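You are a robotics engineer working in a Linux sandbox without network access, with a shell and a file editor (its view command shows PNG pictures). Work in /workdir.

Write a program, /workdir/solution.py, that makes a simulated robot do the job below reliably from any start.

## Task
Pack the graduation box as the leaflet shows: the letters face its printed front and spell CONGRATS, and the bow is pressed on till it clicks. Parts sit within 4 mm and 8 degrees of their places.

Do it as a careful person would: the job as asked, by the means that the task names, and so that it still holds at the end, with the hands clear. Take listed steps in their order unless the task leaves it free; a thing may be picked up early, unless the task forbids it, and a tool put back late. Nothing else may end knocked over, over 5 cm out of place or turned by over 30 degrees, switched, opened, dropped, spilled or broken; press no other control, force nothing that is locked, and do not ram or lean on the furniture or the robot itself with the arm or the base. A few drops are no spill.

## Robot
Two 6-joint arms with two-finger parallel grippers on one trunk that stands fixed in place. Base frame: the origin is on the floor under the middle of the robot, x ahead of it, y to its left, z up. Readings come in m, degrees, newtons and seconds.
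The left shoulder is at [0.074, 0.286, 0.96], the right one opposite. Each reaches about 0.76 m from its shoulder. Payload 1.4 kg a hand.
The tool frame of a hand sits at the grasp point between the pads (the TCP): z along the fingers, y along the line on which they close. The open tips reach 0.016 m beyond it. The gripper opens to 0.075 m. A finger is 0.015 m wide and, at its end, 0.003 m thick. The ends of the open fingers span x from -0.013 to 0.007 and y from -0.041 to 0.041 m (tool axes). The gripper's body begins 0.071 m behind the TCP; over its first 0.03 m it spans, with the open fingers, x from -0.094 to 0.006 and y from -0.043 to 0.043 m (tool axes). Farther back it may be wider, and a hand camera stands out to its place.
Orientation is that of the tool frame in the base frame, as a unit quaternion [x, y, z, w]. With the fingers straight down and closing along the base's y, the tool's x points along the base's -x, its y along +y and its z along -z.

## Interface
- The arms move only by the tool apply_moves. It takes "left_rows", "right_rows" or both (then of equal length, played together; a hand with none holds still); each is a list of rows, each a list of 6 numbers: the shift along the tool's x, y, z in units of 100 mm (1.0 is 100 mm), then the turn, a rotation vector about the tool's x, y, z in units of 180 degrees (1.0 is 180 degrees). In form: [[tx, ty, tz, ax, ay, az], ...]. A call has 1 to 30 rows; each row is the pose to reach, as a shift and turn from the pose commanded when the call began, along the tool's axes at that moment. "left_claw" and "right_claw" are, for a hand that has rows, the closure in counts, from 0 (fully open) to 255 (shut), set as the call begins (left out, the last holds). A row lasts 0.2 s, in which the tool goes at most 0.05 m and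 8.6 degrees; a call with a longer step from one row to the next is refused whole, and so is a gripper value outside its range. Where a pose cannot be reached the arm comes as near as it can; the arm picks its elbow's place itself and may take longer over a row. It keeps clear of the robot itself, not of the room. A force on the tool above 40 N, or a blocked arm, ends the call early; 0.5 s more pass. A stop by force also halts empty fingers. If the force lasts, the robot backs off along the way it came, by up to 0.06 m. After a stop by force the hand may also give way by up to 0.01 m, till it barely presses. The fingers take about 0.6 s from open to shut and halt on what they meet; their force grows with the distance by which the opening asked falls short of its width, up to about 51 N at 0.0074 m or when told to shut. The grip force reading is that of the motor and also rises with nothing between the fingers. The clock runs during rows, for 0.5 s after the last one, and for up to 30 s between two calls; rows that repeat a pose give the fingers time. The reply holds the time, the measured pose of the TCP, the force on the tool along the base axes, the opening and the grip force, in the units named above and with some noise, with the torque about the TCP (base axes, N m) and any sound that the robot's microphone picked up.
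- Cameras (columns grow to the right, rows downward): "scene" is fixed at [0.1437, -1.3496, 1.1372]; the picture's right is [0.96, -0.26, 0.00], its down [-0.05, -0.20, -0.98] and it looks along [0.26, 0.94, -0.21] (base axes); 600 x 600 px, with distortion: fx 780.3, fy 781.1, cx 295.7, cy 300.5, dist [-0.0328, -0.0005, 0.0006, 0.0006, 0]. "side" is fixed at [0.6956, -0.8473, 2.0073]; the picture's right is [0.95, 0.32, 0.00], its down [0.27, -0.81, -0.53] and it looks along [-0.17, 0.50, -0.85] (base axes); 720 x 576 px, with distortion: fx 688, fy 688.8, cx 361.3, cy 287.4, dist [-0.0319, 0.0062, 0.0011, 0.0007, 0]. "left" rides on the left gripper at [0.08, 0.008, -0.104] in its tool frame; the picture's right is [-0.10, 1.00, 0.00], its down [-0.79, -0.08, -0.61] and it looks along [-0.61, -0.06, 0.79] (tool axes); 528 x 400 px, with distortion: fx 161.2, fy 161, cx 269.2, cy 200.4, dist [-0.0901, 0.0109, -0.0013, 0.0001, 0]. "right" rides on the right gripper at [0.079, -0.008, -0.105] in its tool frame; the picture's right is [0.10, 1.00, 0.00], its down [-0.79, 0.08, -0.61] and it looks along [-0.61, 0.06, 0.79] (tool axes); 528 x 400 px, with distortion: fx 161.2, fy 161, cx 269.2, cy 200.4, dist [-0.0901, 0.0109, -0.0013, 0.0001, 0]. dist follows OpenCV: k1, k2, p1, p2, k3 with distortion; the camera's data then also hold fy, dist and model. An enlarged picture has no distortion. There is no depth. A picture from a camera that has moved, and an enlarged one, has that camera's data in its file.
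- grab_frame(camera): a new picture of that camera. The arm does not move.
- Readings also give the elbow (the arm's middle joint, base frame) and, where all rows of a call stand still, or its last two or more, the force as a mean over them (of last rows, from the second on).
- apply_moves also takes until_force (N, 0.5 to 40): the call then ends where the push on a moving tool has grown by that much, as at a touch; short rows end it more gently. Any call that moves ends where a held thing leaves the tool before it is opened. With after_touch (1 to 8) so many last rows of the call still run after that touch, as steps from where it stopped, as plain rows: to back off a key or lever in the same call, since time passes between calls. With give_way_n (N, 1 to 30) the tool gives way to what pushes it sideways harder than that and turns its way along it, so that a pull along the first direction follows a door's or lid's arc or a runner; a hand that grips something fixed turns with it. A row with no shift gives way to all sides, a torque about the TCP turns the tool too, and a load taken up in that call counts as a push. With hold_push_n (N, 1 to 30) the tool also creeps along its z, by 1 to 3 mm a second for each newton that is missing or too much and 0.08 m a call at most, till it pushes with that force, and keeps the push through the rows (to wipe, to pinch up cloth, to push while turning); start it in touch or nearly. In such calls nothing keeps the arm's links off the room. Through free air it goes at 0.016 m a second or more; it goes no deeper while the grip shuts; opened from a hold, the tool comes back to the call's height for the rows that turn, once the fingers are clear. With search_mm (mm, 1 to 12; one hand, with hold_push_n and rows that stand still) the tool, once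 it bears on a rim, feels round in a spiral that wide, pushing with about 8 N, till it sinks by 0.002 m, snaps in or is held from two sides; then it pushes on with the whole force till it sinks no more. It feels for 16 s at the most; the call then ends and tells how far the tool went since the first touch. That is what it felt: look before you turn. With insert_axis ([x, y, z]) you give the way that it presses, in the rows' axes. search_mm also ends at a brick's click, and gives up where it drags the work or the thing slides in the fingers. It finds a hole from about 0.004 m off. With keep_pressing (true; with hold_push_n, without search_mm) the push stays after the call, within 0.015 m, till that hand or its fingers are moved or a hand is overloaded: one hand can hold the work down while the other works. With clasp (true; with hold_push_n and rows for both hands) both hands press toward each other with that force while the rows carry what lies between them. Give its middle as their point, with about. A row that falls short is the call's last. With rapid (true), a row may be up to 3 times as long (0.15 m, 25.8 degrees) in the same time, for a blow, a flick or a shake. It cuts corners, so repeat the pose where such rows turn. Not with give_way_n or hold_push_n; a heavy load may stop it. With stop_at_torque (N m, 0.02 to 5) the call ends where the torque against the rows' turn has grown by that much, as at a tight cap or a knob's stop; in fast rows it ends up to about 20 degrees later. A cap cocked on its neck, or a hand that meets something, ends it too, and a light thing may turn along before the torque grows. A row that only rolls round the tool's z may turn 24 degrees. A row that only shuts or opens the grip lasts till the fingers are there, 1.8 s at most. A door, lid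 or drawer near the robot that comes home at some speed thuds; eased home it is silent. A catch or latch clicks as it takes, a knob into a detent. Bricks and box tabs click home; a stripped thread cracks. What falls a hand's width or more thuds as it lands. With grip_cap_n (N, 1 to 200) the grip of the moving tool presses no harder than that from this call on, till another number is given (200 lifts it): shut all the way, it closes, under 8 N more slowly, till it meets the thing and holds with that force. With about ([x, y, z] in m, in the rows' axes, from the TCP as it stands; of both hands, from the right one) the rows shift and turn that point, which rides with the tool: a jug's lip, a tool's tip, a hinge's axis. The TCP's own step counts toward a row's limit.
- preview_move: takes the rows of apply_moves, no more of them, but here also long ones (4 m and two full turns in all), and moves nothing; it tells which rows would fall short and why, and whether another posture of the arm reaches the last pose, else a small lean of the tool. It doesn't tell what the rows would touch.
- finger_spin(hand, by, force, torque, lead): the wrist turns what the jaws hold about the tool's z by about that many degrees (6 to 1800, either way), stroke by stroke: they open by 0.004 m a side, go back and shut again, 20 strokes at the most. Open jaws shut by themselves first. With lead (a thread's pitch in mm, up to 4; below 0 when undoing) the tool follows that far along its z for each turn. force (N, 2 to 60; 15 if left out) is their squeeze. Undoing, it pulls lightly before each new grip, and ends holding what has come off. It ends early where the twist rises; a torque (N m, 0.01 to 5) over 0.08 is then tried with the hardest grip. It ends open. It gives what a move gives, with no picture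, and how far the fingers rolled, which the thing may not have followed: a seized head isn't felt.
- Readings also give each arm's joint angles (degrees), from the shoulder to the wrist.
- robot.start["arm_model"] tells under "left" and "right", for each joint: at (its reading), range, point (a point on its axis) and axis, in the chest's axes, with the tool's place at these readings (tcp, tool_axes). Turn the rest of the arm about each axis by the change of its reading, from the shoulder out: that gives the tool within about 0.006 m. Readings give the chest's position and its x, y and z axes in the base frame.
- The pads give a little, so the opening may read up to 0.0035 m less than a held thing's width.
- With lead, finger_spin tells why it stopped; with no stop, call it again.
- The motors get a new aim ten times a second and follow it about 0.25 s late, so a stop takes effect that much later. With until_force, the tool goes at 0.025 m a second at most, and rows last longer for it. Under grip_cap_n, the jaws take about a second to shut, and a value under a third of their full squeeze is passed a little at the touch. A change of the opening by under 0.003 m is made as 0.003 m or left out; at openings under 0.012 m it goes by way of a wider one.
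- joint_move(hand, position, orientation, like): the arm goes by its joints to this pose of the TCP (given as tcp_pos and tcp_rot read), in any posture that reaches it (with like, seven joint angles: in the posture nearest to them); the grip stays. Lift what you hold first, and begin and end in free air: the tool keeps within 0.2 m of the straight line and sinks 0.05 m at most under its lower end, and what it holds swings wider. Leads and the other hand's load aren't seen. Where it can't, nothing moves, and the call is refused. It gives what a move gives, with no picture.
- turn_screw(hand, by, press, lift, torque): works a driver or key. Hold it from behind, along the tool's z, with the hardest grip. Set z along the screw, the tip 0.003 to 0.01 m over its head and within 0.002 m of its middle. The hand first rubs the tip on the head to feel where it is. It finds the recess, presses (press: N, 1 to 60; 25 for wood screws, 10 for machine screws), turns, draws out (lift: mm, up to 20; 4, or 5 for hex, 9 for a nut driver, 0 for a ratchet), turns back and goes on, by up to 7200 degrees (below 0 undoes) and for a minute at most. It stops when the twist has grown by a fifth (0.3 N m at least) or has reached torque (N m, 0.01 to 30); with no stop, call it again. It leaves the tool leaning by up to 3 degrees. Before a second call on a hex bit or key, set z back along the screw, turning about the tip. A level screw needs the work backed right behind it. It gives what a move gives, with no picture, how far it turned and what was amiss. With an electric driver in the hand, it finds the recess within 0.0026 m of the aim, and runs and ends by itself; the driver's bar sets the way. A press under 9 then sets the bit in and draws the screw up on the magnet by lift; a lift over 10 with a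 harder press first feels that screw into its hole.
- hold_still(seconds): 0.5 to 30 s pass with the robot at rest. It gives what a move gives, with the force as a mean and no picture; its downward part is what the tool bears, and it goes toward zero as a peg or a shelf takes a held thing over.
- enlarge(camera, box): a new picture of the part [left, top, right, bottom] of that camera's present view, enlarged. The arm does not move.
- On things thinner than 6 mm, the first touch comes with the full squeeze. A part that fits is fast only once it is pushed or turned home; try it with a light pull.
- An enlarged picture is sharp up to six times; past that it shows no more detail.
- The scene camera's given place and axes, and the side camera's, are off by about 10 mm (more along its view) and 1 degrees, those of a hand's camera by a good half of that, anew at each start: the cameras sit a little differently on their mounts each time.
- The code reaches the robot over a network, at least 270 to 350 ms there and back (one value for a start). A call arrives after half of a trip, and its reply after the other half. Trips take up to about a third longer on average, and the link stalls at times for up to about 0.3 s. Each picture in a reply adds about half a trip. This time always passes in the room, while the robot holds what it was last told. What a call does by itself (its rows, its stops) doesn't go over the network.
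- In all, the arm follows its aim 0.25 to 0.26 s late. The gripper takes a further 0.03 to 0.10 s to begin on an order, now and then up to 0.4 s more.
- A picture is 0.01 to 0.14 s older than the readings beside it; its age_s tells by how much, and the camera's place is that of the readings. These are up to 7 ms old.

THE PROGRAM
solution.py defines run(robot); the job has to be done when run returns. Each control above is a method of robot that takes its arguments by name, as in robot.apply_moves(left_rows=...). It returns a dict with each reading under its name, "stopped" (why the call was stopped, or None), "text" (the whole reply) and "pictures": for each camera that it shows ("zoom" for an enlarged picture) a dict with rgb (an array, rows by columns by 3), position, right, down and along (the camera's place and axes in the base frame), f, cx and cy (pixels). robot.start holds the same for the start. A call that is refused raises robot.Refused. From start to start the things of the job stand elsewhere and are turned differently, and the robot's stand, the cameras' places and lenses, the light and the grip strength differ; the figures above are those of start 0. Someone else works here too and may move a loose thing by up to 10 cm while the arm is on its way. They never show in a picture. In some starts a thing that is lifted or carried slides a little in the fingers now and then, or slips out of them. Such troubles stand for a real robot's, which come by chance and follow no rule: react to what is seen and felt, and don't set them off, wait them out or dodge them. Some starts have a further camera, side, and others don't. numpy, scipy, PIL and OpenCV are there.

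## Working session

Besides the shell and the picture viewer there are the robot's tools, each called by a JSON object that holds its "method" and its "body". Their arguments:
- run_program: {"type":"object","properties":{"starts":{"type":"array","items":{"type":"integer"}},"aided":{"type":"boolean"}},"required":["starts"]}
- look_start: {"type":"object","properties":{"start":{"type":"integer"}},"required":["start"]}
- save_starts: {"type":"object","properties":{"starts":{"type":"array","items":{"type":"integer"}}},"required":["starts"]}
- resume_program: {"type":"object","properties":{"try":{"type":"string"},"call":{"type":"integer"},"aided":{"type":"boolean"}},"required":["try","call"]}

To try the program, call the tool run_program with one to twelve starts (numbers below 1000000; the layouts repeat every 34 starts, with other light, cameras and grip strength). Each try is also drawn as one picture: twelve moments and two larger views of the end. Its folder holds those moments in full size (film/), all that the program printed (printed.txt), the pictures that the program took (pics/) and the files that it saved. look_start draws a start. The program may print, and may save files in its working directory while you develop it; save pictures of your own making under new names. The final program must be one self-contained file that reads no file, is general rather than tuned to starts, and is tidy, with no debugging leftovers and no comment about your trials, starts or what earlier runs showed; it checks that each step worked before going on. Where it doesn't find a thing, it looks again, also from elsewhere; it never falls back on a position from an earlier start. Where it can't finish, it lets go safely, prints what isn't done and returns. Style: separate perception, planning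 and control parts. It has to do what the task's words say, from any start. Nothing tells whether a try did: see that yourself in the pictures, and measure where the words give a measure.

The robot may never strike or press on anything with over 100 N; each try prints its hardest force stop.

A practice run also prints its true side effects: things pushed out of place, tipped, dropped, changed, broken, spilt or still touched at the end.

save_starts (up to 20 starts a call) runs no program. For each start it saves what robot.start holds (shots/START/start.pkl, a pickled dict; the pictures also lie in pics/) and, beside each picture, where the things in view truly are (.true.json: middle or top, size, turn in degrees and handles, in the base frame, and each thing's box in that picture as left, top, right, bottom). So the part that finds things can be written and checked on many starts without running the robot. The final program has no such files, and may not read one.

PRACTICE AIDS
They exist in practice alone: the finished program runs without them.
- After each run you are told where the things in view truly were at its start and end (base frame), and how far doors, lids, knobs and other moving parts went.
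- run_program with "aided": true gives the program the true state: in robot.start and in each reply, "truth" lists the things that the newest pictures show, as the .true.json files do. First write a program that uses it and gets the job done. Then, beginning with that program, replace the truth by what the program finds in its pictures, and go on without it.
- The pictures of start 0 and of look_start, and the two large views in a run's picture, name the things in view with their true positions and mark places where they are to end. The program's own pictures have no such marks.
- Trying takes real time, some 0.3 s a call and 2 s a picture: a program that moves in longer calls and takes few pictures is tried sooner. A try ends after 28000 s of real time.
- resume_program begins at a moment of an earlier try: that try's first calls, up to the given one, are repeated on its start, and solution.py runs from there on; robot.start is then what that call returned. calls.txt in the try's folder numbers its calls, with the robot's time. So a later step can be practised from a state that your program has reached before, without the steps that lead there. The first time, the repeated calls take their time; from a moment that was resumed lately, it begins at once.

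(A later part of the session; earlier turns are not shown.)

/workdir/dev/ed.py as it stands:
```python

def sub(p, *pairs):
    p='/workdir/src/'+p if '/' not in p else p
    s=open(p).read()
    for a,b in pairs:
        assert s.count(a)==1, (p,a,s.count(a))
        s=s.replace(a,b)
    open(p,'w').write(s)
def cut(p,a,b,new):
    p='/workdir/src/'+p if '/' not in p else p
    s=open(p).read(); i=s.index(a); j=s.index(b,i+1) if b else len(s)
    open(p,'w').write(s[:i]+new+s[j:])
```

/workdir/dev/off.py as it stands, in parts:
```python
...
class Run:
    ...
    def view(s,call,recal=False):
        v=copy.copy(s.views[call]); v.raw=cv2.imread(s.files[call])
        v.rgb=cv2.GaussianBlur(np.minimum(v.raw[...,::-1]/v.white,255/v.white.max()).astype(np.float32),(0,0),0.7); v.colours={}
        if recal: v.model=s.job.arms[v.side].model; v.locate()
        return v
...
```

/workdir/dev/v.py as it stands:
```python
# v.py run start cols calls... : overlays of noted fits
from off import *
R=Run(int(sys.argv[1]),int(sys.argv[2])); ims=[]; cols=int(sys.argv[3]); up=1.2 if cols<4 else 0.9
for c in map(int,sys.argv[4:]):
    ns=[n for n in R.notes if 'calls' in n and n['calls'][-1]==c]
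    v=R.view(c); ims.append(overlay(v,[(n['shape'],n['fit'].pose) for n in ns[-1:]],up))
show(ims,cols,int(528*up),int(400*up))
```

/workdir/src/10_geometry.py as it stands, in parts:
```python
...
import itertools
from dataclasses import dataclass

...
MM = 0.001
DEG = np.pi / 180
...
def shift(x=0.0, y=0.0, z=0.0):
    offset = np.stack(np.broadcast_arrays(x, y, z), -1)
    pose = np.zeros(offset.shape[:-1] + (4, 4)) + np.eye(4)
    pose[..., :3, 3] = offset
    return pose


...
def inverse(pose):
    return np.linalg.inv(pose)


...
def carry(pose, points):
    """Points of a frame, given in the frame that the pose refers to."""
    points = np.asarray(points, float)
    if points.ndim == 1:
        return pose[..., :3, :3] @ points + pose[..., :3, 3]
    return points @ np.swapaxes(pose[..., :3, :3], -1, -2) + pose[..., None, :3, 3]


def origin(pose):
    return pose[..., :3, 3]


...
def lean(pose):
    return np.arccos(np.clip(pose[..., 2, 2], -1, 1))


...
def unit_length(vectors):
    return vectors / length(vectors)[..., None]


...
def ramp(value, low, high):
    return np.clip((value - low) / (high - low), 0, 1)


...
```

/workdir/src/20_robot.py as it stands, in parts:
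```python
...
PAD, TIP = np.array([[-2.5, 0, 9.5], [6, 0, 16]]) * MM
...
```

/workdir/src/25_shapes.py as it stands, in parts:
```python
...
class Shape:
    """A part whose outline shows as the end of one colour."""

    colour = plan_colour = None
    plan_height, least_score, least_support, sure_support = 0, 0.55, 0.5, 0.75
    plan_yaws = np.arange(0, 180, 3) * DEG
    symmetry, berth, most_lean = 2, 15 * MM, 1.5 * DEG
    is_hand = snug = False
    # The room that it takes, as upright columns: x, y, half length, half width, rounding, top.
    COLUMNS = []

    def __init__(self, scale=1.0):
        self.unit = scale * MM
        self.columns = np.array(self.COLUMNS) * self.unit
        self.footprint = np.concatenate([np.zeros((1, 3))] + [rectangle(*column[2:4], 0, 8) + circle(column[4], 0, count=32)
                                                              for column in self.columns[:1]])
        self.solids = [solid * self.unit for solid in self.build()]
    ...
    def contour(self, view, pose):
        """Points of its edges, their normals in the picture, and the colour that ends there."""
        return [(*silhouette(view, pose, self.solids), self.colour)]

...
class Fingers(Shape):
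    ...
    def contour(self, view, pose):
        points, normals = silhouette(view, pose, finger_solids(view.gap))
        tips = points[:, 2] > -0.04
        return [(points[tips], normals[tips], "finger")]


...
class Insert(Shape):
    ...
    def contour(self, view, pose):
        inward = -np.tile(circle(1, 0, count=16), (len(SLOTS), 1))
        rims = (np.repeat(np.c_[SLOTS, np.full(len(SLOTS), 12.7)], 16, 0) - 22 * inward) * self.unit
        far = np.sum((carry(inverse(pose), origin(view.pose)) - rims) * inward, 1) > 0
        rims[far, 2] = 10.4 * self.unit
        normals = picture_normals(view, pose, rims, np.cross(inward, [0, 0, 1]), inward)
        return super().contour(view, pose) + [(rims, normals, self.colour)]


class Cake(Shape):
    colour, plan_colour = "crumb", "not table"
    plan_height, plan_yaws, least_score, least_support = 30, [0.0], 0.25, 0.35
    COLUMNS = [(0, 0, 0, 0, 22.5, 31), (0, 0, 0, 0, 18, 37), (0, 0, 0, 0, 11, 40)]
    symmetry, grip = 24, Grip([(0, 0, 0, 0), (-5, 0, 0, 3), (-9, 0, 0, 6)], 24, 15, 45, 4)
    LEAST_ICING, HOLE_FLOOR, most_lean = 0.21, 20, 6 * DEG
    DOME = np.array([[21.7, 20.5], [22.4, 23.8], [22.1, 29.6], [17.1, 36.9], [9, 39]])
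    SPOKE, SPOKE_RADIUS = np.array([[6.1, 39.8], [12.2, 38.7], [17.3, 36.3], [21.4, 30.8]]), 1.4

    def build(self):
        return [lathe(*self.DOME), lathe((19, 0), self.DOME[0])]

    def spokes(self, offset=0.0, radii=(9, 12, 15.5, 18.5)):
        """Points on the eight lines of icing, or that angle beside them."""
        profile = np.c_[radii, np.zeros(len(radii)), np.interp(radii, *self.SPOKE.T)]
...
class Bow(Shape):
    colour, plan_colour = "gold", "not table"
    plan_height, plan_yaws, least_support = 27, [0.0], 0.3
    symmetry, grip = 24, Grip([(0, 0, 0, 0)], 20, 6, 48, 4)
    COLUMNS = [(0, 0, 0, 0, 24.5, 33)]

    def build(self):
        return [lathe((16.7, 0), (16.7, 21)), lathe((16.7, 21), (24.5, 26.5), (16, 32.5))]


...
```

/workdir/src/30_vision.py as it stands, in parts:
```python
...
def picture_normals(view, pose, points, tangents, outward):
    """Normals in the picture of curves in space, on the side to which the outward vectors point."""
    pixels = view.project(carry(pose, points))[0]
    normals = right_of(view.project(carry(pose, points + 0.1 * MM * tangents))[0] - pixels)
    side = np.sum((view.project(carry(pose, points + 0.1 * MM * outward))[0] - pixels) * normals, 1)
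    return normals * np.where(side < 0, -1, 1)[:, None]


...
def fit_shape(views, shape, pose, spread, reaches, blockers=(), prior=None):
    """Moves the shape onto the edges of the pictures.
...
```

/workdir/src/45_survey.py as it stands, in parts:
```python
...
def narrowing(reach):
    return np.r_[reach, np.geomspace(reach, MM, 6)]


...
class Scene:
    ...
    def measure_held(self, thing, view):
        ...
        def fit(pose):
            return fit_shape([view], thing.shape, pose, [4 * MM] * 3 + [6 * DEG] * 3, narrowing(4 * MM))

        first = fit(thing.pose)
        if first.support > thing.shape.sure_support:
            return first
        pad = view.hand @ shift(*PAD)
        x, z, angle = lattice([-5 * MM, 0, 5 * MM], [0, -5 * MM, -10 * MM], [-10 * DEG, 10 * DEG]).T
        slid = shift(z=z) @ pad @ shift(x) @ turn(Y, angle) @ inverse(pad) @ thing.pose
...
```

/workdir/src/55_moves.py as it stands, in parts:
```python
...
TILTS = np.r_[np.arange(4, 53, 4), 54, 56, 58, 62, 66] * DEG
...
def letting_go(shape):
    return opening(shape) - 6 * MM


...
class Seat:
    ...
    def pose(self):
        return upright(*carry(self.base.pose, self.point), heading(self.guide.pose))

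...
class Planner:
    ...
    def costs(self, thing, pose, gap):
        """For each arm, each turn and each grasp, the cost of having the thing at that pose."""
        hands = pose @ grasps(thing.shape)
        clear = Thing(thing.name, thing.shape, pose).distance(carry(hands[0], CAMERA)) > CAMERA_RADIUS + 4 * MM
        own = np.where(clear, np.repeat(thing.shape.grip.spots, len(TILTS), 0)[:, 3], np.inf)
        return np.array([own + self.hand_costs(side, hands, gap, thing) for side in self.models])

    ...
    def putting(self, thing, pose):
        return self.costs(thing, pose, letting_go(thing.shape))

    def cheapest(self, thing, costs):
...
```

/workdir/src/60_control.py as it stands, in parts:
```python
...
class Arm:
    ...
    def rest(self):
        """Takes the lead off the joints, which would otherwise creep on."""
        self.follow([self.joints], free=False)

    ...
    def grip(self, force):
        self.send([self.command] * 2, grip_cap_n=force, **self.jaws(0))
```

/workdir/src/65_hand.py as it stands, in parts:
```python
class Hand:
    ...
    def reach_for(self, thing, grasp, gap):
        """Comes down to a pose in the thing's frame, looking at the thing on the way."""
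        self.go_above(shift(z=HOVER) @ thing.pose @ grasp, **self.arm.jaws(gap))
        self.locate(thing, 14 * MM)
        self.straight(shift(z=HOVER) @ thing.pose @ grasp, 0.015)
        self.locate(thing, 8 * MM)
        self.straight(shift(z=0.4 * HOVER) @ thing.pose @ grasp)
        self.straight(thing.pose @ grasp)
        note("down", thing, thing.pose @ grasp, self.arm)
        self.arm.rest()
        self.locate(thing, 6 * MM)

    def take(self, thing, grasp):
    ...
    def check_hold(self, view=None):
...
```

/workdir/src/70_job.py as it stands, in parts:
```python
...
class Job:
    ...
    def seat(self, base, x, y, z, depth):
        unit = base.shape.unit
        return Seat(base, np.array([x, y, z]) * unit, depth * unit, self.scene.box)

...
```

View /workdir/dev/g.png

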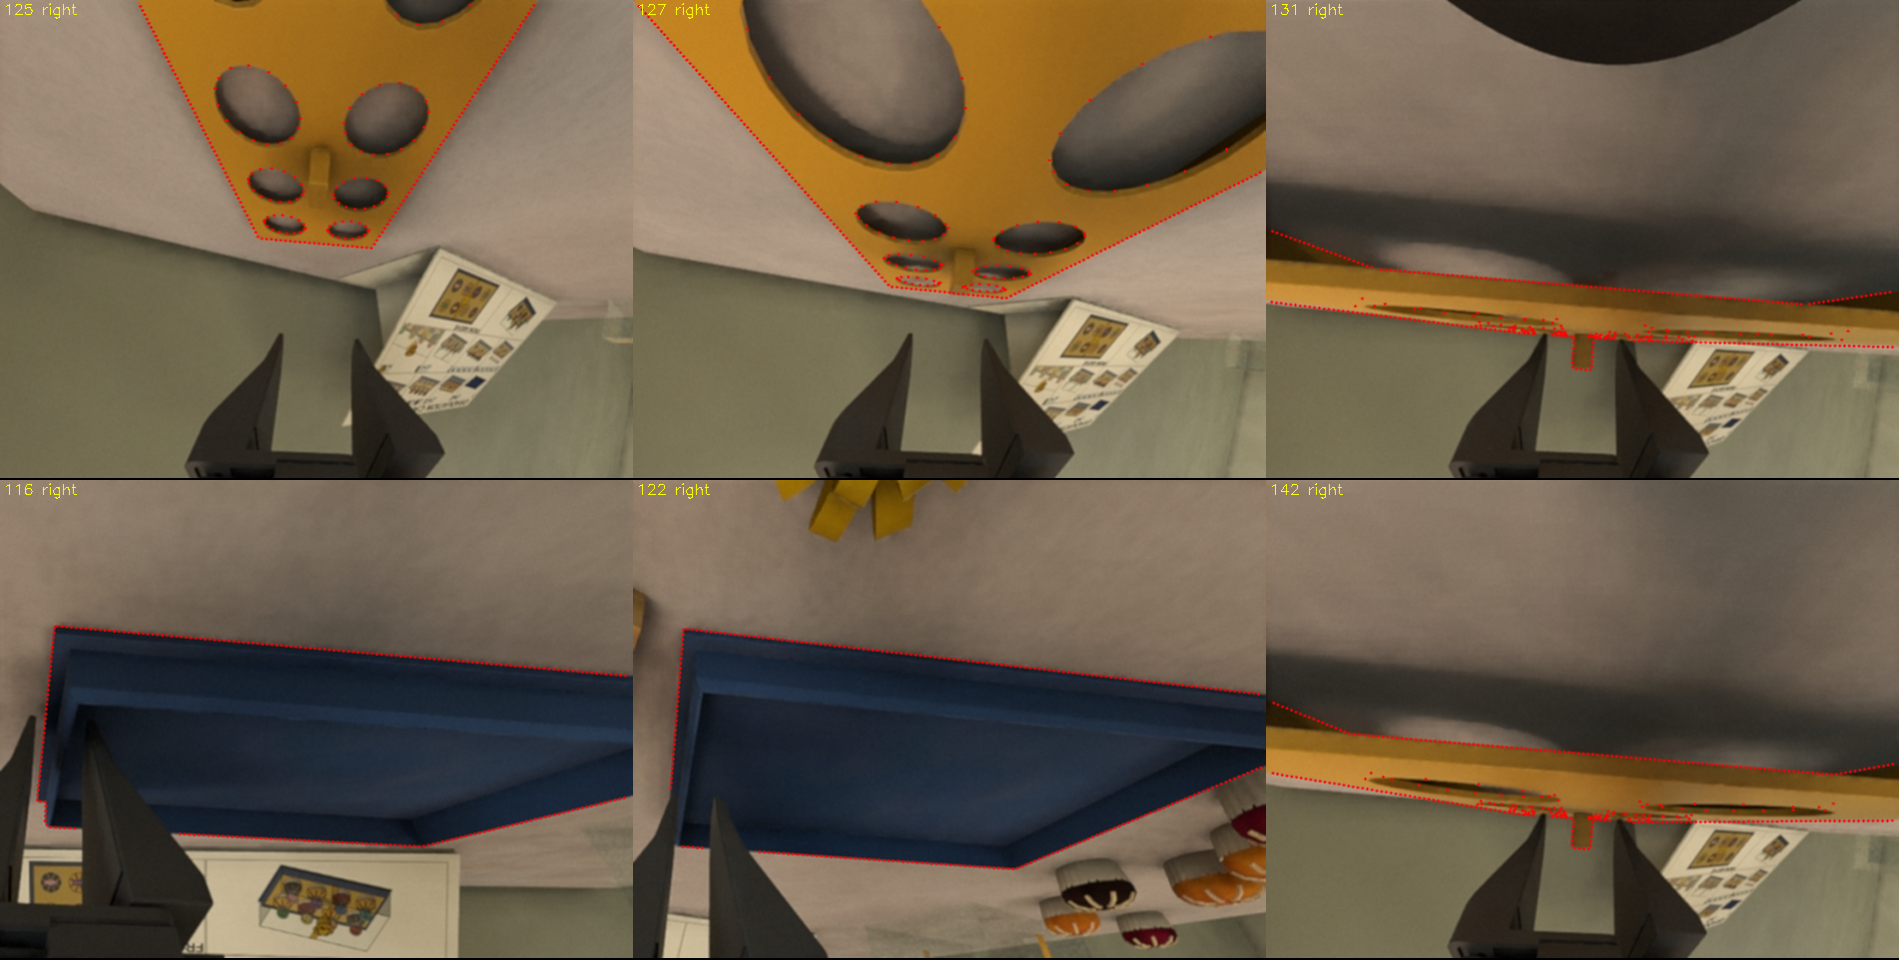

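```bash
cd /workdir/dev && python3 - <<'E'
from ed import *
sub('25_shapes.py',("""        far = np.sum((carry(inverse(pose), origin(view.pose)) - rims) * inward, 1) > 0
        rims[far, 2] = 10.4 * self.unit
        normals = picture_normals(view, pose, rims, np.cross(inward, [0, 0, 1]), inward)
        return super().contour(view, pose) + [(rims, normals, self.colour)]""",
"""        rays = unit_length(carry(inverse(pose), origin(view.pose)) - rims)
        rims[np.sum(rays * inward, 1) > 0, 2] = 10.4 * self.unit
        normals, steep = picture_normals(view, pose, rims, np.cross(inward, [0, 0, 1]), inward), rays[:, 2] > 0.3
        return super().contour(view, pose) + [(rims[steep], normals[steep], self.colour)]"""),
("    is_hand = snug = False\n","    is_hand = snug = soft = False\n"),
("    LEAST_ICING, HOLE_FLOOR, most_lean = 0.21, 20, 6 * DEG\n","    LEAST_ICING, HOLE_FLOOR, most_lean, soft = 0.21, 20, 6 * DEG, True\n"),
("    plan_height, plan_yaws, least_support = 27, [0.0], 0.3\n","    plan_height, plan_yaws, least_support, soft = 27, [0.0], 0.3, True\n"))
sub('45_survey.py',("""            return fit_shape([view], thing.shape, pose, [4 * MM] * 3 + [6 * DEG] * 3, narrowing(4 * MM))

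        first = fit(thing.pose)
        if first.support > thing.shape.sure_support:
            return first
        pad = view.hand @ shift(*PAD)
""","""            found = fit_shape([view], shape, squash @ pose, [4 * MM] * 3 + [6 * DEG] * 3, narrowing(4 * MM))
            return replace(found, pose=inverse(squash) @ found.pose)

        shape, pad = thing.shape, view.hand @ shift(*PAD)
        share = min(1, (view.gap + 0.8 * MM) / (shape.grip.width * shape.unit)) if shape.soft else 1
        squash = pad @ np.diag([1, share, 1, 1]) @ inverse(pad)
        first = fit(thing.pose)
        if first.support > shape.sure_support:
            return first
"""))
sub('10_geometry.py',("from dataclasses import dataclass","from dataclasses import dataclass, replace"))
sub('55_moves.py',("""        return self.costs(thing, pose, letting_go(thing.shape))
""","""        costs = self.costs(thing, pose, letting_go(thing.shape))
        return costs + thing.shape.snug * 12 * ramp(np.resize(TILTS, costs.shape[-1]), 36 * DEG, 56 * DEG)
"""))
sub('65_hand.py',("""            self.arm.rest()
            if thing.pose[2, 3] - seat.pose[2, 3] < 0.55 * seat.depth:""","""            self.arm.rest()
            self.check_hold()
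            if thing.pose[2, 3] - seat.pose[2, 3] < 0.45 * seat.depth and lean(thing.pose) < 12 * DEG:"""))
E
cd .. && ./build.sh x7
```

```text
(no output)
```

{"method": "run_program", "body": {"starts": [12,2], "aided": true}}

```text
start 12: the program crashed; ended at 821 s after 440 calls; force stops 0; side effects: none; picture: runs/031_start12/film.png
truly, at the start (base frame, m): graduation gift box middle [0.423, -0.09, 0.752], turned -93.0 degrees; card insert middle [0.598, -0.406, 0.757], turned -8.0 degrees; chocolate bite cake middle [0.313, 0.147, 0.76], turned -104.0 degrees; lemon bite cake middle [0.283, 0.466, 0.76], turned 104.0 degrees; red velvet bite cake middle [0.226, -0.186, 0.76], turned 102.0 degrees; lemon bite cake middle [0.288, 0.065, 0.76], turned 174.0 degrees; lemon bite cake middle [0.242, 0.283, 0.76], turned 19.0 degrees; red velvet bite cake middle [0.276, 0.354, 0.76], turned -10.0 degrees; lemon bite cake middle [0.559, -0.056, 0.76], turned 84.0 degrees; chocolate bite cake middle [0.386, 0.393, 0.76], turned 8.0 degrees; red letter pick middle [0.266, -0.42, 0.772], turned -118.0 degrees; orange letter pick middle [0.289, -0.491, 0.772], turned -118.0 degrees; yellow letter pick middle [0.314, -0.329, 0.772], turned -118.0 degrees; green letter pick middle [0.338, -0.4, 0.772], turned -118.0 degrees; teal letter pick middle [0.242, -0.466, 0.772], turned -118.0 degrees; blue letter pick middle [0.362, -0.354, 0.772], turned -118.0 degrees
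truly, at the end (base frame, m): graduation gift box middle [0.423, -0.089, 0.752], turned -93.0 degrees; card insert middle [0.422, -0.09, 0.761], turned 87.0 degrees; chocolate bite cake middle [0.383, -0.18, 0.764], turned -130.0 degrees; lemon bite cake middle [0.394, 0.005, 0.764], turned 19.0 degrees; red velvet bite cake middle [0.453, -0.122, 0.764], turned 79.0 degrees; lemon bite cake middle [0.458, -0.061, 0.764], turned 155.0 degrees; lemon bite cake middle [0.386, -0.118, 0.764], turned 64.0 degrees; red velvet bite cake middle [0.391, -0.056, 0.764], turned -101.0 degrees; lemon bite cake middle [0.45, -0.183, 0.764], turned 95.0 degrees; chocolate bite cake middle [0.46, -0.001, 0.764], turned -54.0 degrees; red letter pick middle [0.46, -0.001, 0.791], turned -93.0 degrees; orange letter pick middle [0.459, -0.061, 0.791], turned -93.0 degrees; yellow letter pick middle [0.453, -0.122, 0.791], turned -93.0 degrees; green letter pick middle [0.441, -0.186, 0.787], turned -104.0 degrees; teal letter pick middle [0.244, -0.467, 0.772], turned -118.0 degrees; blue letter pick middle [0.364, -0.355, 0.772], turned -118.0 degrees
^^^^^^^^^^^^^^^^^^^^^^^^^^^^^^^^^^^^^^^^^^^^
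  File "solution.py", line 1800, in release
    self.locate(thing, 7 * MM)
    ~~~~~~~~~~~^^^^^^^^^^^^^^^
  File "solution.py", line 1703, in locate
    raise Lost(thing)
<run_path>.Lost: the pick G is not where it was

During handling of the above exception, another exception occurred:

Traceback (most recent call last):
  File "solution.py", line 2045, in run
    try: job.pack()
         ~~~~~~~~^^
  File "solution.py", line 1952, in pack
    self.persist(self.bring, pick, self.seat(cake, 0, 0, Cake.HOLE_FLOOR, 20))
    ~~~~~~~~~~~~^^^^^^^^^^^^^^^^^^^^^^^^^^^^^^^^^^^^^^^^^^^^^^^^^^^^^^^^^^^^^^
  File "solution.py", line 1888, in persist
    self.hand(min(free, key=lambda side: length(self.arms[side].model.base - lost.thing.middle))).search(lost.thing)
    ~~~~~~~~~~~~~~~~~~~~~~~~~~~~~~~~~~~~~~~~~~~~~~~~~~~~~~~~~~~~~~~~~~~~~~~~~~~~~~~~~~~~~~~~~~~~~~~~~~~~^^^^^^^^^^^^
  File "solution.py", line 1714, in search
    if self.scene.find_again(thing, views):
       ~~~~~~~~~~~~~~~~~~~~~^^^^^^^^^^^^^^
  File "solution.py", line 1128, in find_again
    for _, pose in candidates(views, thing.shape, self.table, 6, lambda spots: clear(spots) & (length(spots - last[:2, 3]) < 0.2)):
                   ~~~~~~~~~~^^^^^^^^^^^^^^^^^^^^^^^^^^^^^^^^^^^^^^^^^^^^^^^^^^^^^^^^^^^^^^^^^^^^^^^^^^^^^^^^^^^^^^^^^^^^^^^^^^^^^
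  File "solution.py", line 813, in candidates
    plan = plan_map(views, shape.plan_colour, table + shape.plan_height * shape.unit)
  File "solution.py", line 805, in plan_map
    layers.append(np.where(seen, sample(view.colour(colour), pixels), np.nan))
                                        ~~~~~~~~~~~^^^^^^^^
  File "solution.py", line 641, in colour
    self.colours[name] = (COLOURS[name](self.rgb) if name in COLOURS else likeness(self.rgb, name)).astype(np.float32)
                                                                          ~~~~~~~~^^^^^^^^^^^^^^^^
  File "solution.py", line 597, in likeness
    chroma = np.array(sample_rgb) / total(np.array(sample_rgb))
                                    ~~~~~^^^^^^^^^^^^^^^^^^^^^^
  File "solution.py", line 286, in total
    return rgb.sum(-1) + 0.05
           ~~~~~~~~~~~~^~~~~~
TypeError: unsupported operand type(s) for +: 'NoneType' and 'float'

start 2: the program crashed; ended at 830 s after 456 calls; force stops 0; side effects: none; picture: runs/031_start2/film.png
truly, at the start (base frame, m): graduation gift box middle [0.634, -0.003, 0.75], turned 73.0 degrees; card insert middle [0.733, -0.425, 0.754], turned 22.0 degrees; chocolate bite cake middle [0.527, 0.239, 0.757], turned 108.0 degrees; lemon bite cake middle [0.444, 0.358, 0.757], turned 125.0 degrees; red velvet bite cake middle [0.41, 0.181, 0.757], turned -19.0 degrees; lemon bite cake middle [0.44, 0.253, 0.757], turned 87.0 degrees; lemon bite cake middle [0.596, 0.327, 0.757], turned 127.0 degrees; red velvet bite cake middle [0.602, 0.469, 0.757], turned 39.0 degrees; lemon bite cake middle [0.479, 0.073, 0.757], turned -180.0 degrees; chocolate bite cake middle [0.468, 0.435, 0.757], turned 133.0 degrees; red letter pick middle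 [0.429, -0.283, 0.768], turned -96.0 degrees; orange letter pick middle [0.474, -0.338, 0.768], turned -96.0 degrees; yellow letter pick middle [0.44, -0.186, 0.768], turned -96.0 degrees; green letter pick middle [0.485, -0.241, 0.768], turned -96.0 degrees; teal letter pick middle [0.423, -0.332, 0.768], turned -96.0 degrees; blue letter pick middle [0.49, -0.192, 0.768], turned -96.0 degrees
truly, at the end (base frame, m): graduation gift box middle [0.479, -0.002, 0.75], turned 93.0 degrees; card insert middle [0.478, -0.001, 0.758], turned 93.0 degrees; chocolate bite cake middle [0.507, 0.087, 0.761], turned 70.0 degrees; lemon bite cake middle [0.509, 0.029, 0.761], turned 115.0 degrees; red velvet bite cake middle [0.444, 0.027, 0.761], turned -51.0 degrees; lemon bite cake middle [0.441, 0.086, 0.761], turned 57.0 degrees; lemon bite cake middle [0.513, -0.086, 0.761], turned 83.0 degrees; red velvet bite cake middle [0.511, -0.028, 0.761], turned -19.0 degrees; lemon bite cake middle [0.447, -0.031, 0.761], turned -155.0 degrees; chocolate bite cake middle [0.45, -0.091, 0.761], turned 70.0 degrees; red letter pick middle [0.448, -0.091, 0.786], turned -87.0 degrees; orange letter pick middle [0.355, -0.051, 0.742], turned -114.0 degrees; yellow letter pick middle [0.439, -0.186, 0.768], turned -97.0 degrees; green letter pick middle [0.484, -0.241, 0.768], turned -97.0 degrees; teal letter pick middle [0.423, -0.332, 0.768], turned -97.0 degrees; blue letter pick middle [0.49, -0.192, 0.768], turned -97.0 degrees
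^^^^^^^^^^^^^^^^^^^^^^^^^^^^^^^^^^^^^^^^^^^^
  File "solution.py", line 1800, in release
    self.locate(thing, 7 * MM)
    ~~~~~~~~~~~^^^^^^^^^^^^^^^
  File "solution.py", line 1703, in locate
    raise Lost(thing)
<run_path>.Lost: the pick O is not where it was

During handling of the above exception, another exception occurred:

Traceback (most recent call last):
  File "solution.py", line 2045, in run
    try: job.pack()
         ~~~~~~~~^^
  File "solution.py", line 1952, in pack
    self.persist(self.bring, pick, self.seat(cake, 0, 0, Cake.HOLE_FLOOR, 20))
    ~~~~~~~~~~~~^^^^^^^^^^^^^^^^^^^^^^^^^^^^^^^^^^^^^^^^^^^^^^^^^^^^^^^^^^^^^^
  File "solution.py", line 1888, in persist
    self.hand(min(free, key=lambda side: length(self.arms[side].model.base - lost.thing.middle))).search(lost.thing)
    ~~~~~~~~~~~~~~~~~~~~~~~~~~~~~~~~~~~~~~~~~~~~~~~~~~~~~~~~~~~~~~~~~~~~~~~~~~~~~~~~~~~~~~~~~~~~~~~~~~~~^^^^^^^^^^^^
  File "solution.py", line 1714, in search
    if self.scene.find_again(thing, views):
       ~~~~~~~~~~~~~~~~~~~~~^^^^^^^^^^^^^^
  File "solution.py", line 1128, in find_again
    for _, pose in candidates(views, thing.shape, self.table, 6, lambda spots: clear(spots) & (length(spots - last[:2, 3]) < 0.2)):
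                   ~~~~~~~~~~^^^^^^^^^^^^^^^^^^^^^^^^^^^^^^^^^^^^^^^^^^^^^^^^^^^^^^^^^^^^^^^^^^^^^^^^^^^^^^^^^^^^^^^^^^^^^^^^^^^^^
  File "solution.py", line 813, in candidates
    plan = plan_map(views, shape.plan_colour, table + shape.plan_height * shape.unit)
  File "solution.py", line 805, in plan_map
    layers.append(np.where(seen, sample(view.colour(colour), pixels), np.nan))
                                        ~~~~~~~~~~~^^^^^^^^
  File "solution.py", line 641, in colour
    self.colours[name] = (COLOURS[name](self.rgb) if name in COLOURS else likeness(self.rgb, name)).astype(np.float32)
                                                                          ~~~~~~~~^^^^^^^^^^^^^^^^
  File "solution.py", line 597, in likeness
    chroma = np.array(sample_rgb) / total(np.array(sample_rgb))
                                    ~~~~~^^^^^^^^^^^^^^^^^^^^^^
  File "solution.py", line 286, in total
    return rgb.sum(-1) + 0.05
           ~~~~~~~~~~~~^~~~~~
TypeError: unsupported operand type(s) for +: 'NoneType' and 'float'
```

```bash
cd /workdir; grep -E "result|seated|==" runs/031_start12/out.txt | cut -c1-110; tail -19 runs/031_start12/out.txt; echo; grep -E "result|seated|==" runs/031_start2/out.txt | cut -c1-110; tail -52 runs/031_start2/out.txt
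```

```text
== insert right tilt 24 cost 2.3
[103] seated  insert     err  -0.2   0.0   0.8 |   0.2   0.2  -0.0 gap 11.2 grip 21.8 F  -0.4   0.6   0.8 J3 1
[108] result  insert       0.5   0.0  -1.7 yaw -0.0 True
== chocolate cake left tilt 20 cost 0.7
[131] seated  chocolate  err   0.3  -0.5   0.0 |   0.1   0.1  -0.1 gap 38.9 grip 3.7 F   0.2  -0.6   1.3 J3 74
[136] result  chocolate    0.5   1.2  -0.4 yaw 14.4 True
== lemon cake right tilt 12 cost 0.6
[159] seated  lemon cake err  -0.9  -0.1   0.6 |  -0.0   0.1   0.1 gap 38.1 grip 3.5 F  -0.5  -0.1   0.5 J3 78
[164] result  lemon cake  -0.4   1.1  -0.0 yaw -89.5 True
== red velvet cake right tilt 4 cost 0.6
== red velvet cake right tilt 4 cost 0.6
[191] seated  red velvet err  -1.2   0.8  -0.6 |   0.0  -0.0   0.0 gap 38.5 grip 3.8 F  -0.4  -1.2   2.2 J3 78
[196] result  red velvet   0.4  -1.7   0.1 yaw 60.1 True
== lemon cake right tilt 28 cost 1.7
[216] seated  lemon cake err  -1.3   0.4  -0.4 |  -0.0   0.2  -0.1 gap 38.5 grip 3.3 F   0.3   0.3   1.2 J3 12
[221] result  lemon cake  -0.9  -1.1   0.1 yaw -58.7 True
== lemon cake left tilt 8 cost 0.2
[243] seated  lemon cake err  -0.9  -0.8   0.0 |   0.0   0.3  -0.0 gap 38.5 grip 2.7 F   1.0   0.8   1.8 J3 76
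[248] result  lemon cake   0.4  -0.5  -0.2 yaw -0.1 True
== red velvet cake left tilt 12 cost 1.0
[268] seated  red velvet err  -0.9   0.2  -0.6 |   0.1   0.3   0.2 gap 38.5 grip 3.6 F   1.3   0.0   1.7 J3 65
[273] result  red velvet  -1.8   0.1  -0.3 yaw 15.0 True
== lemon cake left tilt 28 cost 4.1
[298] seated  lemon cake err  -0.1  -1.0  -0.5 |  -0.0  -0.1  -0.3 gap 38.5 grip 3.8 F   0.1  -0.9   0.5 J3 79
[303] result  lemon cake   0.5  -0.4  -1.0 yaw -45.3 True
== chocolate cake right tilt 20 cost 1.6
[327] seated  chocolate  err  -0.8  -0.6   0.6 |  -0.1   0.3  -0.1 gap 38.7 grip 3.7 F  -0.2   0.7   0.5 J3 12
[332] result  chocolate    0.4   0.5  -0.4 yaw 75.2 True
== pick C right tilt 12 cost 2.0
[352] seated  pick C     err  -1.7  -0.7  -1.0 |   0.2   0.3   0.1 gap 28.1 grip 12.7 F   2.3   2.4  -0.3 J3 6
[357] result  pick C       1.8  -0.6   0.1 yaw 0.1 True
== pick O right tilt 12 cost 0.8
[377] seated  pick O     err  -0.2  -0.3  -0.5 |   0.1   0.4   0.0 gap 27.9 grip 14.8 F  -0.5  -1.2   0.9 J3 7
[382] result  pick O       1.1   1.1   0.8 yaw -0.1 True
== pick N right tilt 4 cost 0.5
[402] seated  pick N     err  -0.0   0.4  -0.5 |   0.0   0.3  -0.2 gap 27.9 grip 14.5 F  -0.5  -0.6   0.7 J3 8
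[407] result  pick N       0.3   0.2   0.8 yaw 0.1 True
== pick G right tilt 4 cost 0.2
[432] seated  pick G     err  -0.8   1.0   2.8 |   0.1   0.1   0.0 gap 27.9 grip 14.1 F  -0.1   0.6   1.9 J3 7
[412] locate  pick G     sup 1.00 n 113 d   0.1  -0.1  -0.5 |  -0.2   0.1   0.0 | truth  -1.4  -0.9   0.1 yaw -89.8
[414] down    pick G     err  -0.2  -0.9   0.0 |  -0.1  -0.1  -0.0 gap 44.9 grip 0.1 F   0.0  -0.5   1.2 J3 121
[416] locate  pick G     sup 0.95 n 147 d  -0.5  -0.4   0.0 |  -0.4   0.2   0.1 | truth  -1.9  -1.2   0.1 yaw -89.7
[417] gripped pick G     err   0.1  -0.7  -0.3 |   0.1   0.0  -0.1 gap 27.9 grip 14.3 F  -0.1  -0.8   0.2 J3 121
[421] hold    pick G     sup 0.74 n 107 d  12.1  -0.1 -10.5 |  -0.8  -8.9  -0.7 | truth   7.4  -0.5 -11.7 yaw 88.7
[422] locate  lemon cake sup 0.59 n 257 d  -0.8   0.1   0.9 |   0.0  -0.0   0.0 | truth  -1.2  -0.6  -0.5 yaw -22.3
[422] miss    pick G     max 12.9 z  22.5  22.5
[423] hover   pick G     err   0.8  -1.4  -0.4 |  -0.0  -0.2  -0.1 gap 27.9 grip 14.4 F  -3.5  -0.7  -0.5 J3 70
[425] hold    pick G     sup 0.80 n 113 d   0.2   0.3  -1.7 |   0.4   1.1   0.1 | truth   4.5  -0.4 -13.4 yaw 89.5
[426] locate  lemon cake sup 0.60 n 237 d  -1.4  -0.6   0.4 |   0.0  -0.0   0.0 | truth  -2.7  -1.2  -0.2 yaw -22.2
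[426] miss    pick G     max 2.5 z  -2.5  -2.5
[428] hover   pick G     err   1.6   0.2  -0.1 |  -0.1  -0.1  -0.1 gap 27.9 grip 14.8 F  -0.2  -0.4   1.2 J3 72
[430] hold    pick G     sup 0.81 n 114 d  -0.1   0.0   0.3 |   0.1  -0.2  -0.1 | truth   5.7  -0.7 -13.8 yaw 89.3
[431] locate  lemon cake sup 0.62 n 228 d   1.4   0.6  -0.1 |  -0.0  -0.1  -0.0 | truth  -1.3  -0.5  -0.3 yaw -22.3
[431] miss    pick G     max 0.3 z   0.4   0.4
[432] seated  pick G     err  -0.8   1.0   2.8 |   0.1   0.1   0.0 gap 27.9 grip 14.1 F  -0.1   0.6   1.9 J3 74
[434] hold    pick G     sup 0.82 n 117 d  -0.7  -0.0  -0.8 |   0.0   1.9   0.0 | truth   5.6  -0.6 -14.2 yaw 89.7
[437] locate  pick G     sup 0.11 n  96 d   0.7   2.8  -0.9 |  -0.0  -0.1   0.9 | truth   5.1   6.3 -19.9 yaw -78.4
[437] LOST pick G

== lemon cake left tilt 12 cost 0.4
[102] seated  lemon cake err  -0.4   0.6   1.4 |   0.0  -0.1   0.2 gap 33.9 grip 2.9 F   0.2   0.6   1.1 J3 93
== box right tilt 24 cost 1.0
[139] result  insert     -402.3 -100.8  -1.6 yaw -75.1 False
== insert right tilt 32 cost 3.1
[168] seated  insert     err   0.3  -0.6   1.6 |  -0.3   0.3  -0.2 gap 10.9 grip 16.4 F   0.2  -0.8   1.2 J3 7
[173] result  insert      -0.9  -1.4   0.6 yaw -0.2 True
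== chocolate cake left tilt 28 cost 1.5
[196] seated  chocolate  err  -0.0  -0.9   1.6 |  -0.2  -0.0  -0.1 gap 35.1 grip 2.5 F   0.2  -0.5   1.4 J3 71
[201] result  chocolate   -0.6  -1.8   0.4 yaw 0.2 True
== lemon cake left tilt 20 cost 1.5
[221] seated  lemon cake err  -0.8   0.0   0.7 |  -0.0   0.1   0.1 gap 35.1 grip 2.8 F  -0.8  -0.1   0.8 J3 70
[226] result  lemon cake   0.9  -1.8   0.5 yaw 89.7 True
== red velvet cake left tilt 12 cost 0.4
[246] seated  red velvet err  -0.5  -0.9  -0.6 |  -0.0   0.5   0.1 gap 35.5 grip 3.8 F   0.4   0.2   0.3 J3 75
[251] result  red velvet  -0.1   0.4   0.2 yaw 59.1 True
== lemon cake left tilt 8 cost 0.3
[271] seated  lemon cake err  -3.1  -1.0  -0.2 |  -0.0   0.5   0.0 gap 33.9 grip 5.5 F  -0.5   0.7   2.3 J3 83
[276] result  lemon cake   1.4   1.1  -0.2 yaw 31.4 True
== lemon cake left tilt 36 cost 2.4
[301] seated  lemon cake err  -0.7  -0.8   0.4 |   0.0   0.2  -0.0 gap 35.5 grip 4.0 F  -0.7   0.8   2.1 J3 62
[306] result  lemon cake   0.8   0.6   0.2 yaw 58.8 True
== red velvet cake left tilt 32 cost 1.8
[326] seated  red velvet err  -0.9  -0.1   0.6 |  -0.1   0.3   0.1 gap 32.8 grip 5.1 F   0.1   0.8   1.8 J3 73
[331] result  red velvet  -0.2  -1.4   0.2 yaw 46.5 True
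== lemon cake left tilt 24 cost 1.8
[351] seated  lemon cake err  -1.8  -0.4   0.5 |  -0.0   0.5   0.1 gap 35.9 grip 2.8 F  -0.2  -0.1   0.8 J3 71
[356] result  lemon cake   0.4  -1.4   0.1 yaw -89.9 True
== chocolate cake left tilt 16 cost 0.6
[376] seated  chocolate  err   0.2  -1.5   1.1 |   0.0  -0.2   0.0 gap 33.1 grip 4.8 F   0.1  -0.2   1.5 J3 74
[381] result  chocolate   -0.6  -1.0   0.4 yaw 44.9 True
== pick C right tilt 8 cost 0.6
[413] seated  pick C     err  -0.7  -0.1   0.5 |  -0.1   0.2   0.2 gap 26.5 grip 9.1 F   0.3  -0.1   1.0 J3 79
[418] result  pick C      -0.7   0.4  -2.6 yaw -0.2 True
== pick O right tilt 12 cost 0.9
[438] seated  pick O     err   0.1   0.3   0.1 |  -0.1   0.2   0.0 gap 26.5 grip 15.3 F   0.4  -1.2   1.1 J3 7
[448] seated  pick O     err   0.3  -0.9  -0.2 |   0.1  -0.1   0.2 gap 26.5 grip 14.7 F   1.5   0.0  -1.1 J3 1
[378] hold    chocolate  sup 0.76 n 142 d   0.6  -0.7   0.2 |  -0.9  -0.7  -0.1 | truth  -1.1   1.2  -1.9 yaw -22.4
[381] locate  chocolate  sup 0.59 n 238 d   0.8   1.4   0.4 |   0.1  -0.0   0.1 | truth  -0.1   0.8  -3.2 yaw -22.4
[381] result  chocolate   -0.6  -1.0   0.4 yaw 44.9 True
== pick C right tilt 8 cost 0.6
[386] locate  pick C     sup 0.84 n  57 d  -1.1   3.6  -0.9 |   0.0   0.1  -0.3 | truth   1.9  -0.4  -2.0 yaw 89.7
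[388] locate  pick C     sup 1.00 n 114 d  -1.8  -0.4   1.4 |  -0.2   0.0   0.0 | truth   0.1  -0.7  -0.6 yaw 89.7
[390] down    pick C     err   1.7  -1.0   0.5 |  -0.1  -0.1  -0.1 gap 42.9 grip 0.1 F  -0.4   0.4   0.7 J3 103
[392] locate  pick C     sup 0.99 n 145 d  -0.3   0.0   0.1 |  -0.0   0.1  -0.3 | truth  -0.2  -0.8  -0.5 yaw 89.4
[393] gripped pick C     err   2.1  -0.7   0.3 |  -0.1  -0.1  -0.1 gap 26.5 grip 9.2 F   0.3   0.9  -0.5 J3 103
[397] hold    pick C     sup 0.97 n 115 d   0.1   0.5  -1.4 |   0.4   1.7   0.1 | truth   1.6   0.5  -2.1 yaw -89.5
[398] locate  chocolate  sup 0.63 n 251 d  -2.1  -2.5   1.4 |  -0.1  -0.1  -0.1 | truth  -0.2  -0.5  -1.8 yaw -22.1
[398] miss    pick C     max 2.5 z  16.4  16.4
[399] hover   pick C     err   1.8   0.0  -0.2 |   0.0  -0.2   0.1 gap 26.5 grip 9.1 F   3.4   1.4   0.3 J3 76
[401] hold    pick C     sup 0.96 n 113 d  -0.2  -0.0   0.1 |  -0.0   0.1  -0.0 | truth   0.5  -0.0  -2.8 yaw -89.6
[402] locate  chocolate  sup 0.61 n 250 d  -0.2   0.1  -0.3 |  -0.0   0.1  -0.0 | truth  -0.4  -0.4  -2.1 yaw -22.2
[402] miss    pick C     max 2.3 z   0.2   0.2
[404] hover   pick C     err   1.9  -0.3   1.1 |   0.0  -0.2  -0.0 gap 26.5 grip 9.3 F   0.6   0.1   0.6 J3 76
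[406] hold    pick C     sup 0.96 n 113 d  -0.0   0.0   0.1 |   0.0  -0.1   0.0 | truth   0.4  -0.3  -1.9 yaw -89.5
[407] locate  chocolate  sup 0.62 n 250 d  -0.2  -0.3   0.2 |  -0.1   0.1  -0.1 | truth  -0.6  -0.7  -1.9 yaw -22.2
[407] miss    pick C     max 2.4 z   0.6   0.6
[409] hover   pick C     err   1.6  -0.4   0.3 |   0.0  -0.1   0.1 gap 26.5 grip 9.0 F   0.0  -0.9   0.8 J3 76
[411] hold    pick C     sup 0.96 n 113 d  -0.0  -0.1  -0.0 |  -0.2   0.2  -0.0 | truth   0.9  -0.4  -2.9 yaw -89.6
[412] locate  chocolate  sup 0.62 n 248 d   0.0   0.0   0.1 |  -0.1   0.0  -0.0 | truth  -0.5  -0.7  -1.8 yaw -22.2
[412] miss    pick C     max 1.9 z   0.1   0.1
[413] seated  pick C     err  -0.7  -0.1   0.5 |  -0.1   0.2   0.2 gap 26.5 grip 9.1 F   0.3  -0.1   1.0 J3 79
[415] hold    pick C     sup 0.77 n 114 d  -0.0   1.2   0.3 |   2.0  -0.5  -0.0 | truth   0.8   0.3  -2.6 yaw 89.8
[418] locate  pick C     sup 0.92 n 106 d   0.2  -1.6  -2.6 |   0.0  -0.7  -0.3 | truth   1.7  -0.5  -3.2 yaw 89.5
[418] result  pick C      -0.7   0.4  -2.6 yaw -0.2 True
== pick O right tilt 12 cost 0.9
[421] locate  pick O     sup 1.00 n  93 d  -3.2   2.0   0.2 |  -0.1  -0.0  -0.3 | truth   0.9   0.1  -1.0 yaw 89.7
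[423] locate  pick O     sup 0.97 n 118 d  -0.5  -0.4   0.4 |  -0.3   0.0  -0.0 | truth   0.4  -0.1  -0.5 yaw 89.7
[425] down    pick O     err  -0.8   0.3   0.9 |  -0.1  -0.0   0.2 gap 43.7 grip 0.0 F  -0.4  -0.8   1.1 J3 95
[427] locate  pick O     sup 0.95 n 141 d  -0.1  -0.1  -0.4 |  -0.5   0.1  -0.5 | truth   0.3  -0.2  -0.9 yaw 89.2
[428] gripped pick O     err  -0.6   1.4   1.0 |   0.2   0.0   0.9 gap 26.5 grip 14.9 F   0.1  -0.1  -0.5 J3 95
[432] hold    pick O     sup 0.93 n 115 d  -0.4  -1.5  -0.6 |  -2.6   2.3   0.2 | truth   1.5   0.0  -2.8 yaw 89.8
[433] locate  lemon cake sup 0.61 n 244 d  -1.7  -1.8   1.1 |  -0.0   0.0  -0.0 | truth   0.3   0.3  -2.0 yaw 22.4
[433] miss    pick O     max 1.2 z  32.1  32.1
[434] hover   pick O     err  -0.4  -0.2  -0.4 |  -0.0   0.1  -0.2 gap 26.5 grip 14.8 F   3.3   2.2   0.1 J3 76
[436] hold    pick O     sup 0.95 n 111 d   0.1   0.0  -0.0 |  -0.0  -0.0  -0.1 | truth   1.3   0.3  -2.9 yaw 88.8
[437] locate  lemon cake sup 0.61 n 240 d  -0.1  -0.4  -0.3 |  -0.0   0.1  -0.2 | truth   0.3  -0.1  -2.3 yaw 22.2
[437] miss    pick O     max 0.5 z  -0.0  -0.0
[438] seated  pick O     err   0.1   0.3   0.1 |  -0.1   0.2   0.0 gap 26.5 grip 15.3 F   0.4  -1.2   1.1 J3 78
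[440] hold    pick O     sup 0.54 n  94 d  11.0   2.1   6.6 |   9.7 -20.8 -11.1 | truth   3.1  -1.3   1.5 yaw 78.2
[444] hold    pick O     sup 0.50 n 123 d  -6.2  -3.6  -6.3 |  -9.6  11.1   7.8 | truth   1.4   0.2  -3.8 yaw 84.9
[444] miss    pick O     max 6.6 z  52.7  52.7
[445] hover   pick O     err   0.0   0.1  -0.2 |   0.0   0.3   0.1 gap 26.5 grip 15.5 F   2.2   0.8  -0.3 J3 96
[447] hold    pick O     sup 0.64 n 124 d  -6.5  -1.1   4.3 |   1.0   7.4   4.9 | truth  -0.0  -0.3  -0.5 yaw 89.9
[447] miss    pick O     max 6.7 z   3.5   3.5
[448] seated  pick O     err   0.3  -0.9  -0.2 |   0.1  -0.1   0.2 gap 26.5 grip 14.7 F   1.5   0.0  -1.1 J3 105
[450] hold    pick O     sup 0.59 n 111 d   0.1   0.4  -0.1 |   0.6  -0.0   0.1 | truth  -0.2  -0.1  -1.7 yaw 89.9
[453] locate  pick O     sup 0.00 n 143 d   0.0  -0.0   0.0 |   0.0   0.0   0.0 | truth  16.5  -9.0  -0.8 yaw -66.1
[453] LOST pick O
```

```bash
cd /workdir/dev && python3 v.py 31 12 3 416 421 434 && cp g.png g1.png && python3 v.py 31 2 3 436 440 444 && python3 -c "
import cv2,numpy as np
cv2.imwrite('g.png',np.vstack([cv2.imread('g1.png'),cv2.imread('g.png')]))"
```

```text
(no output)
```

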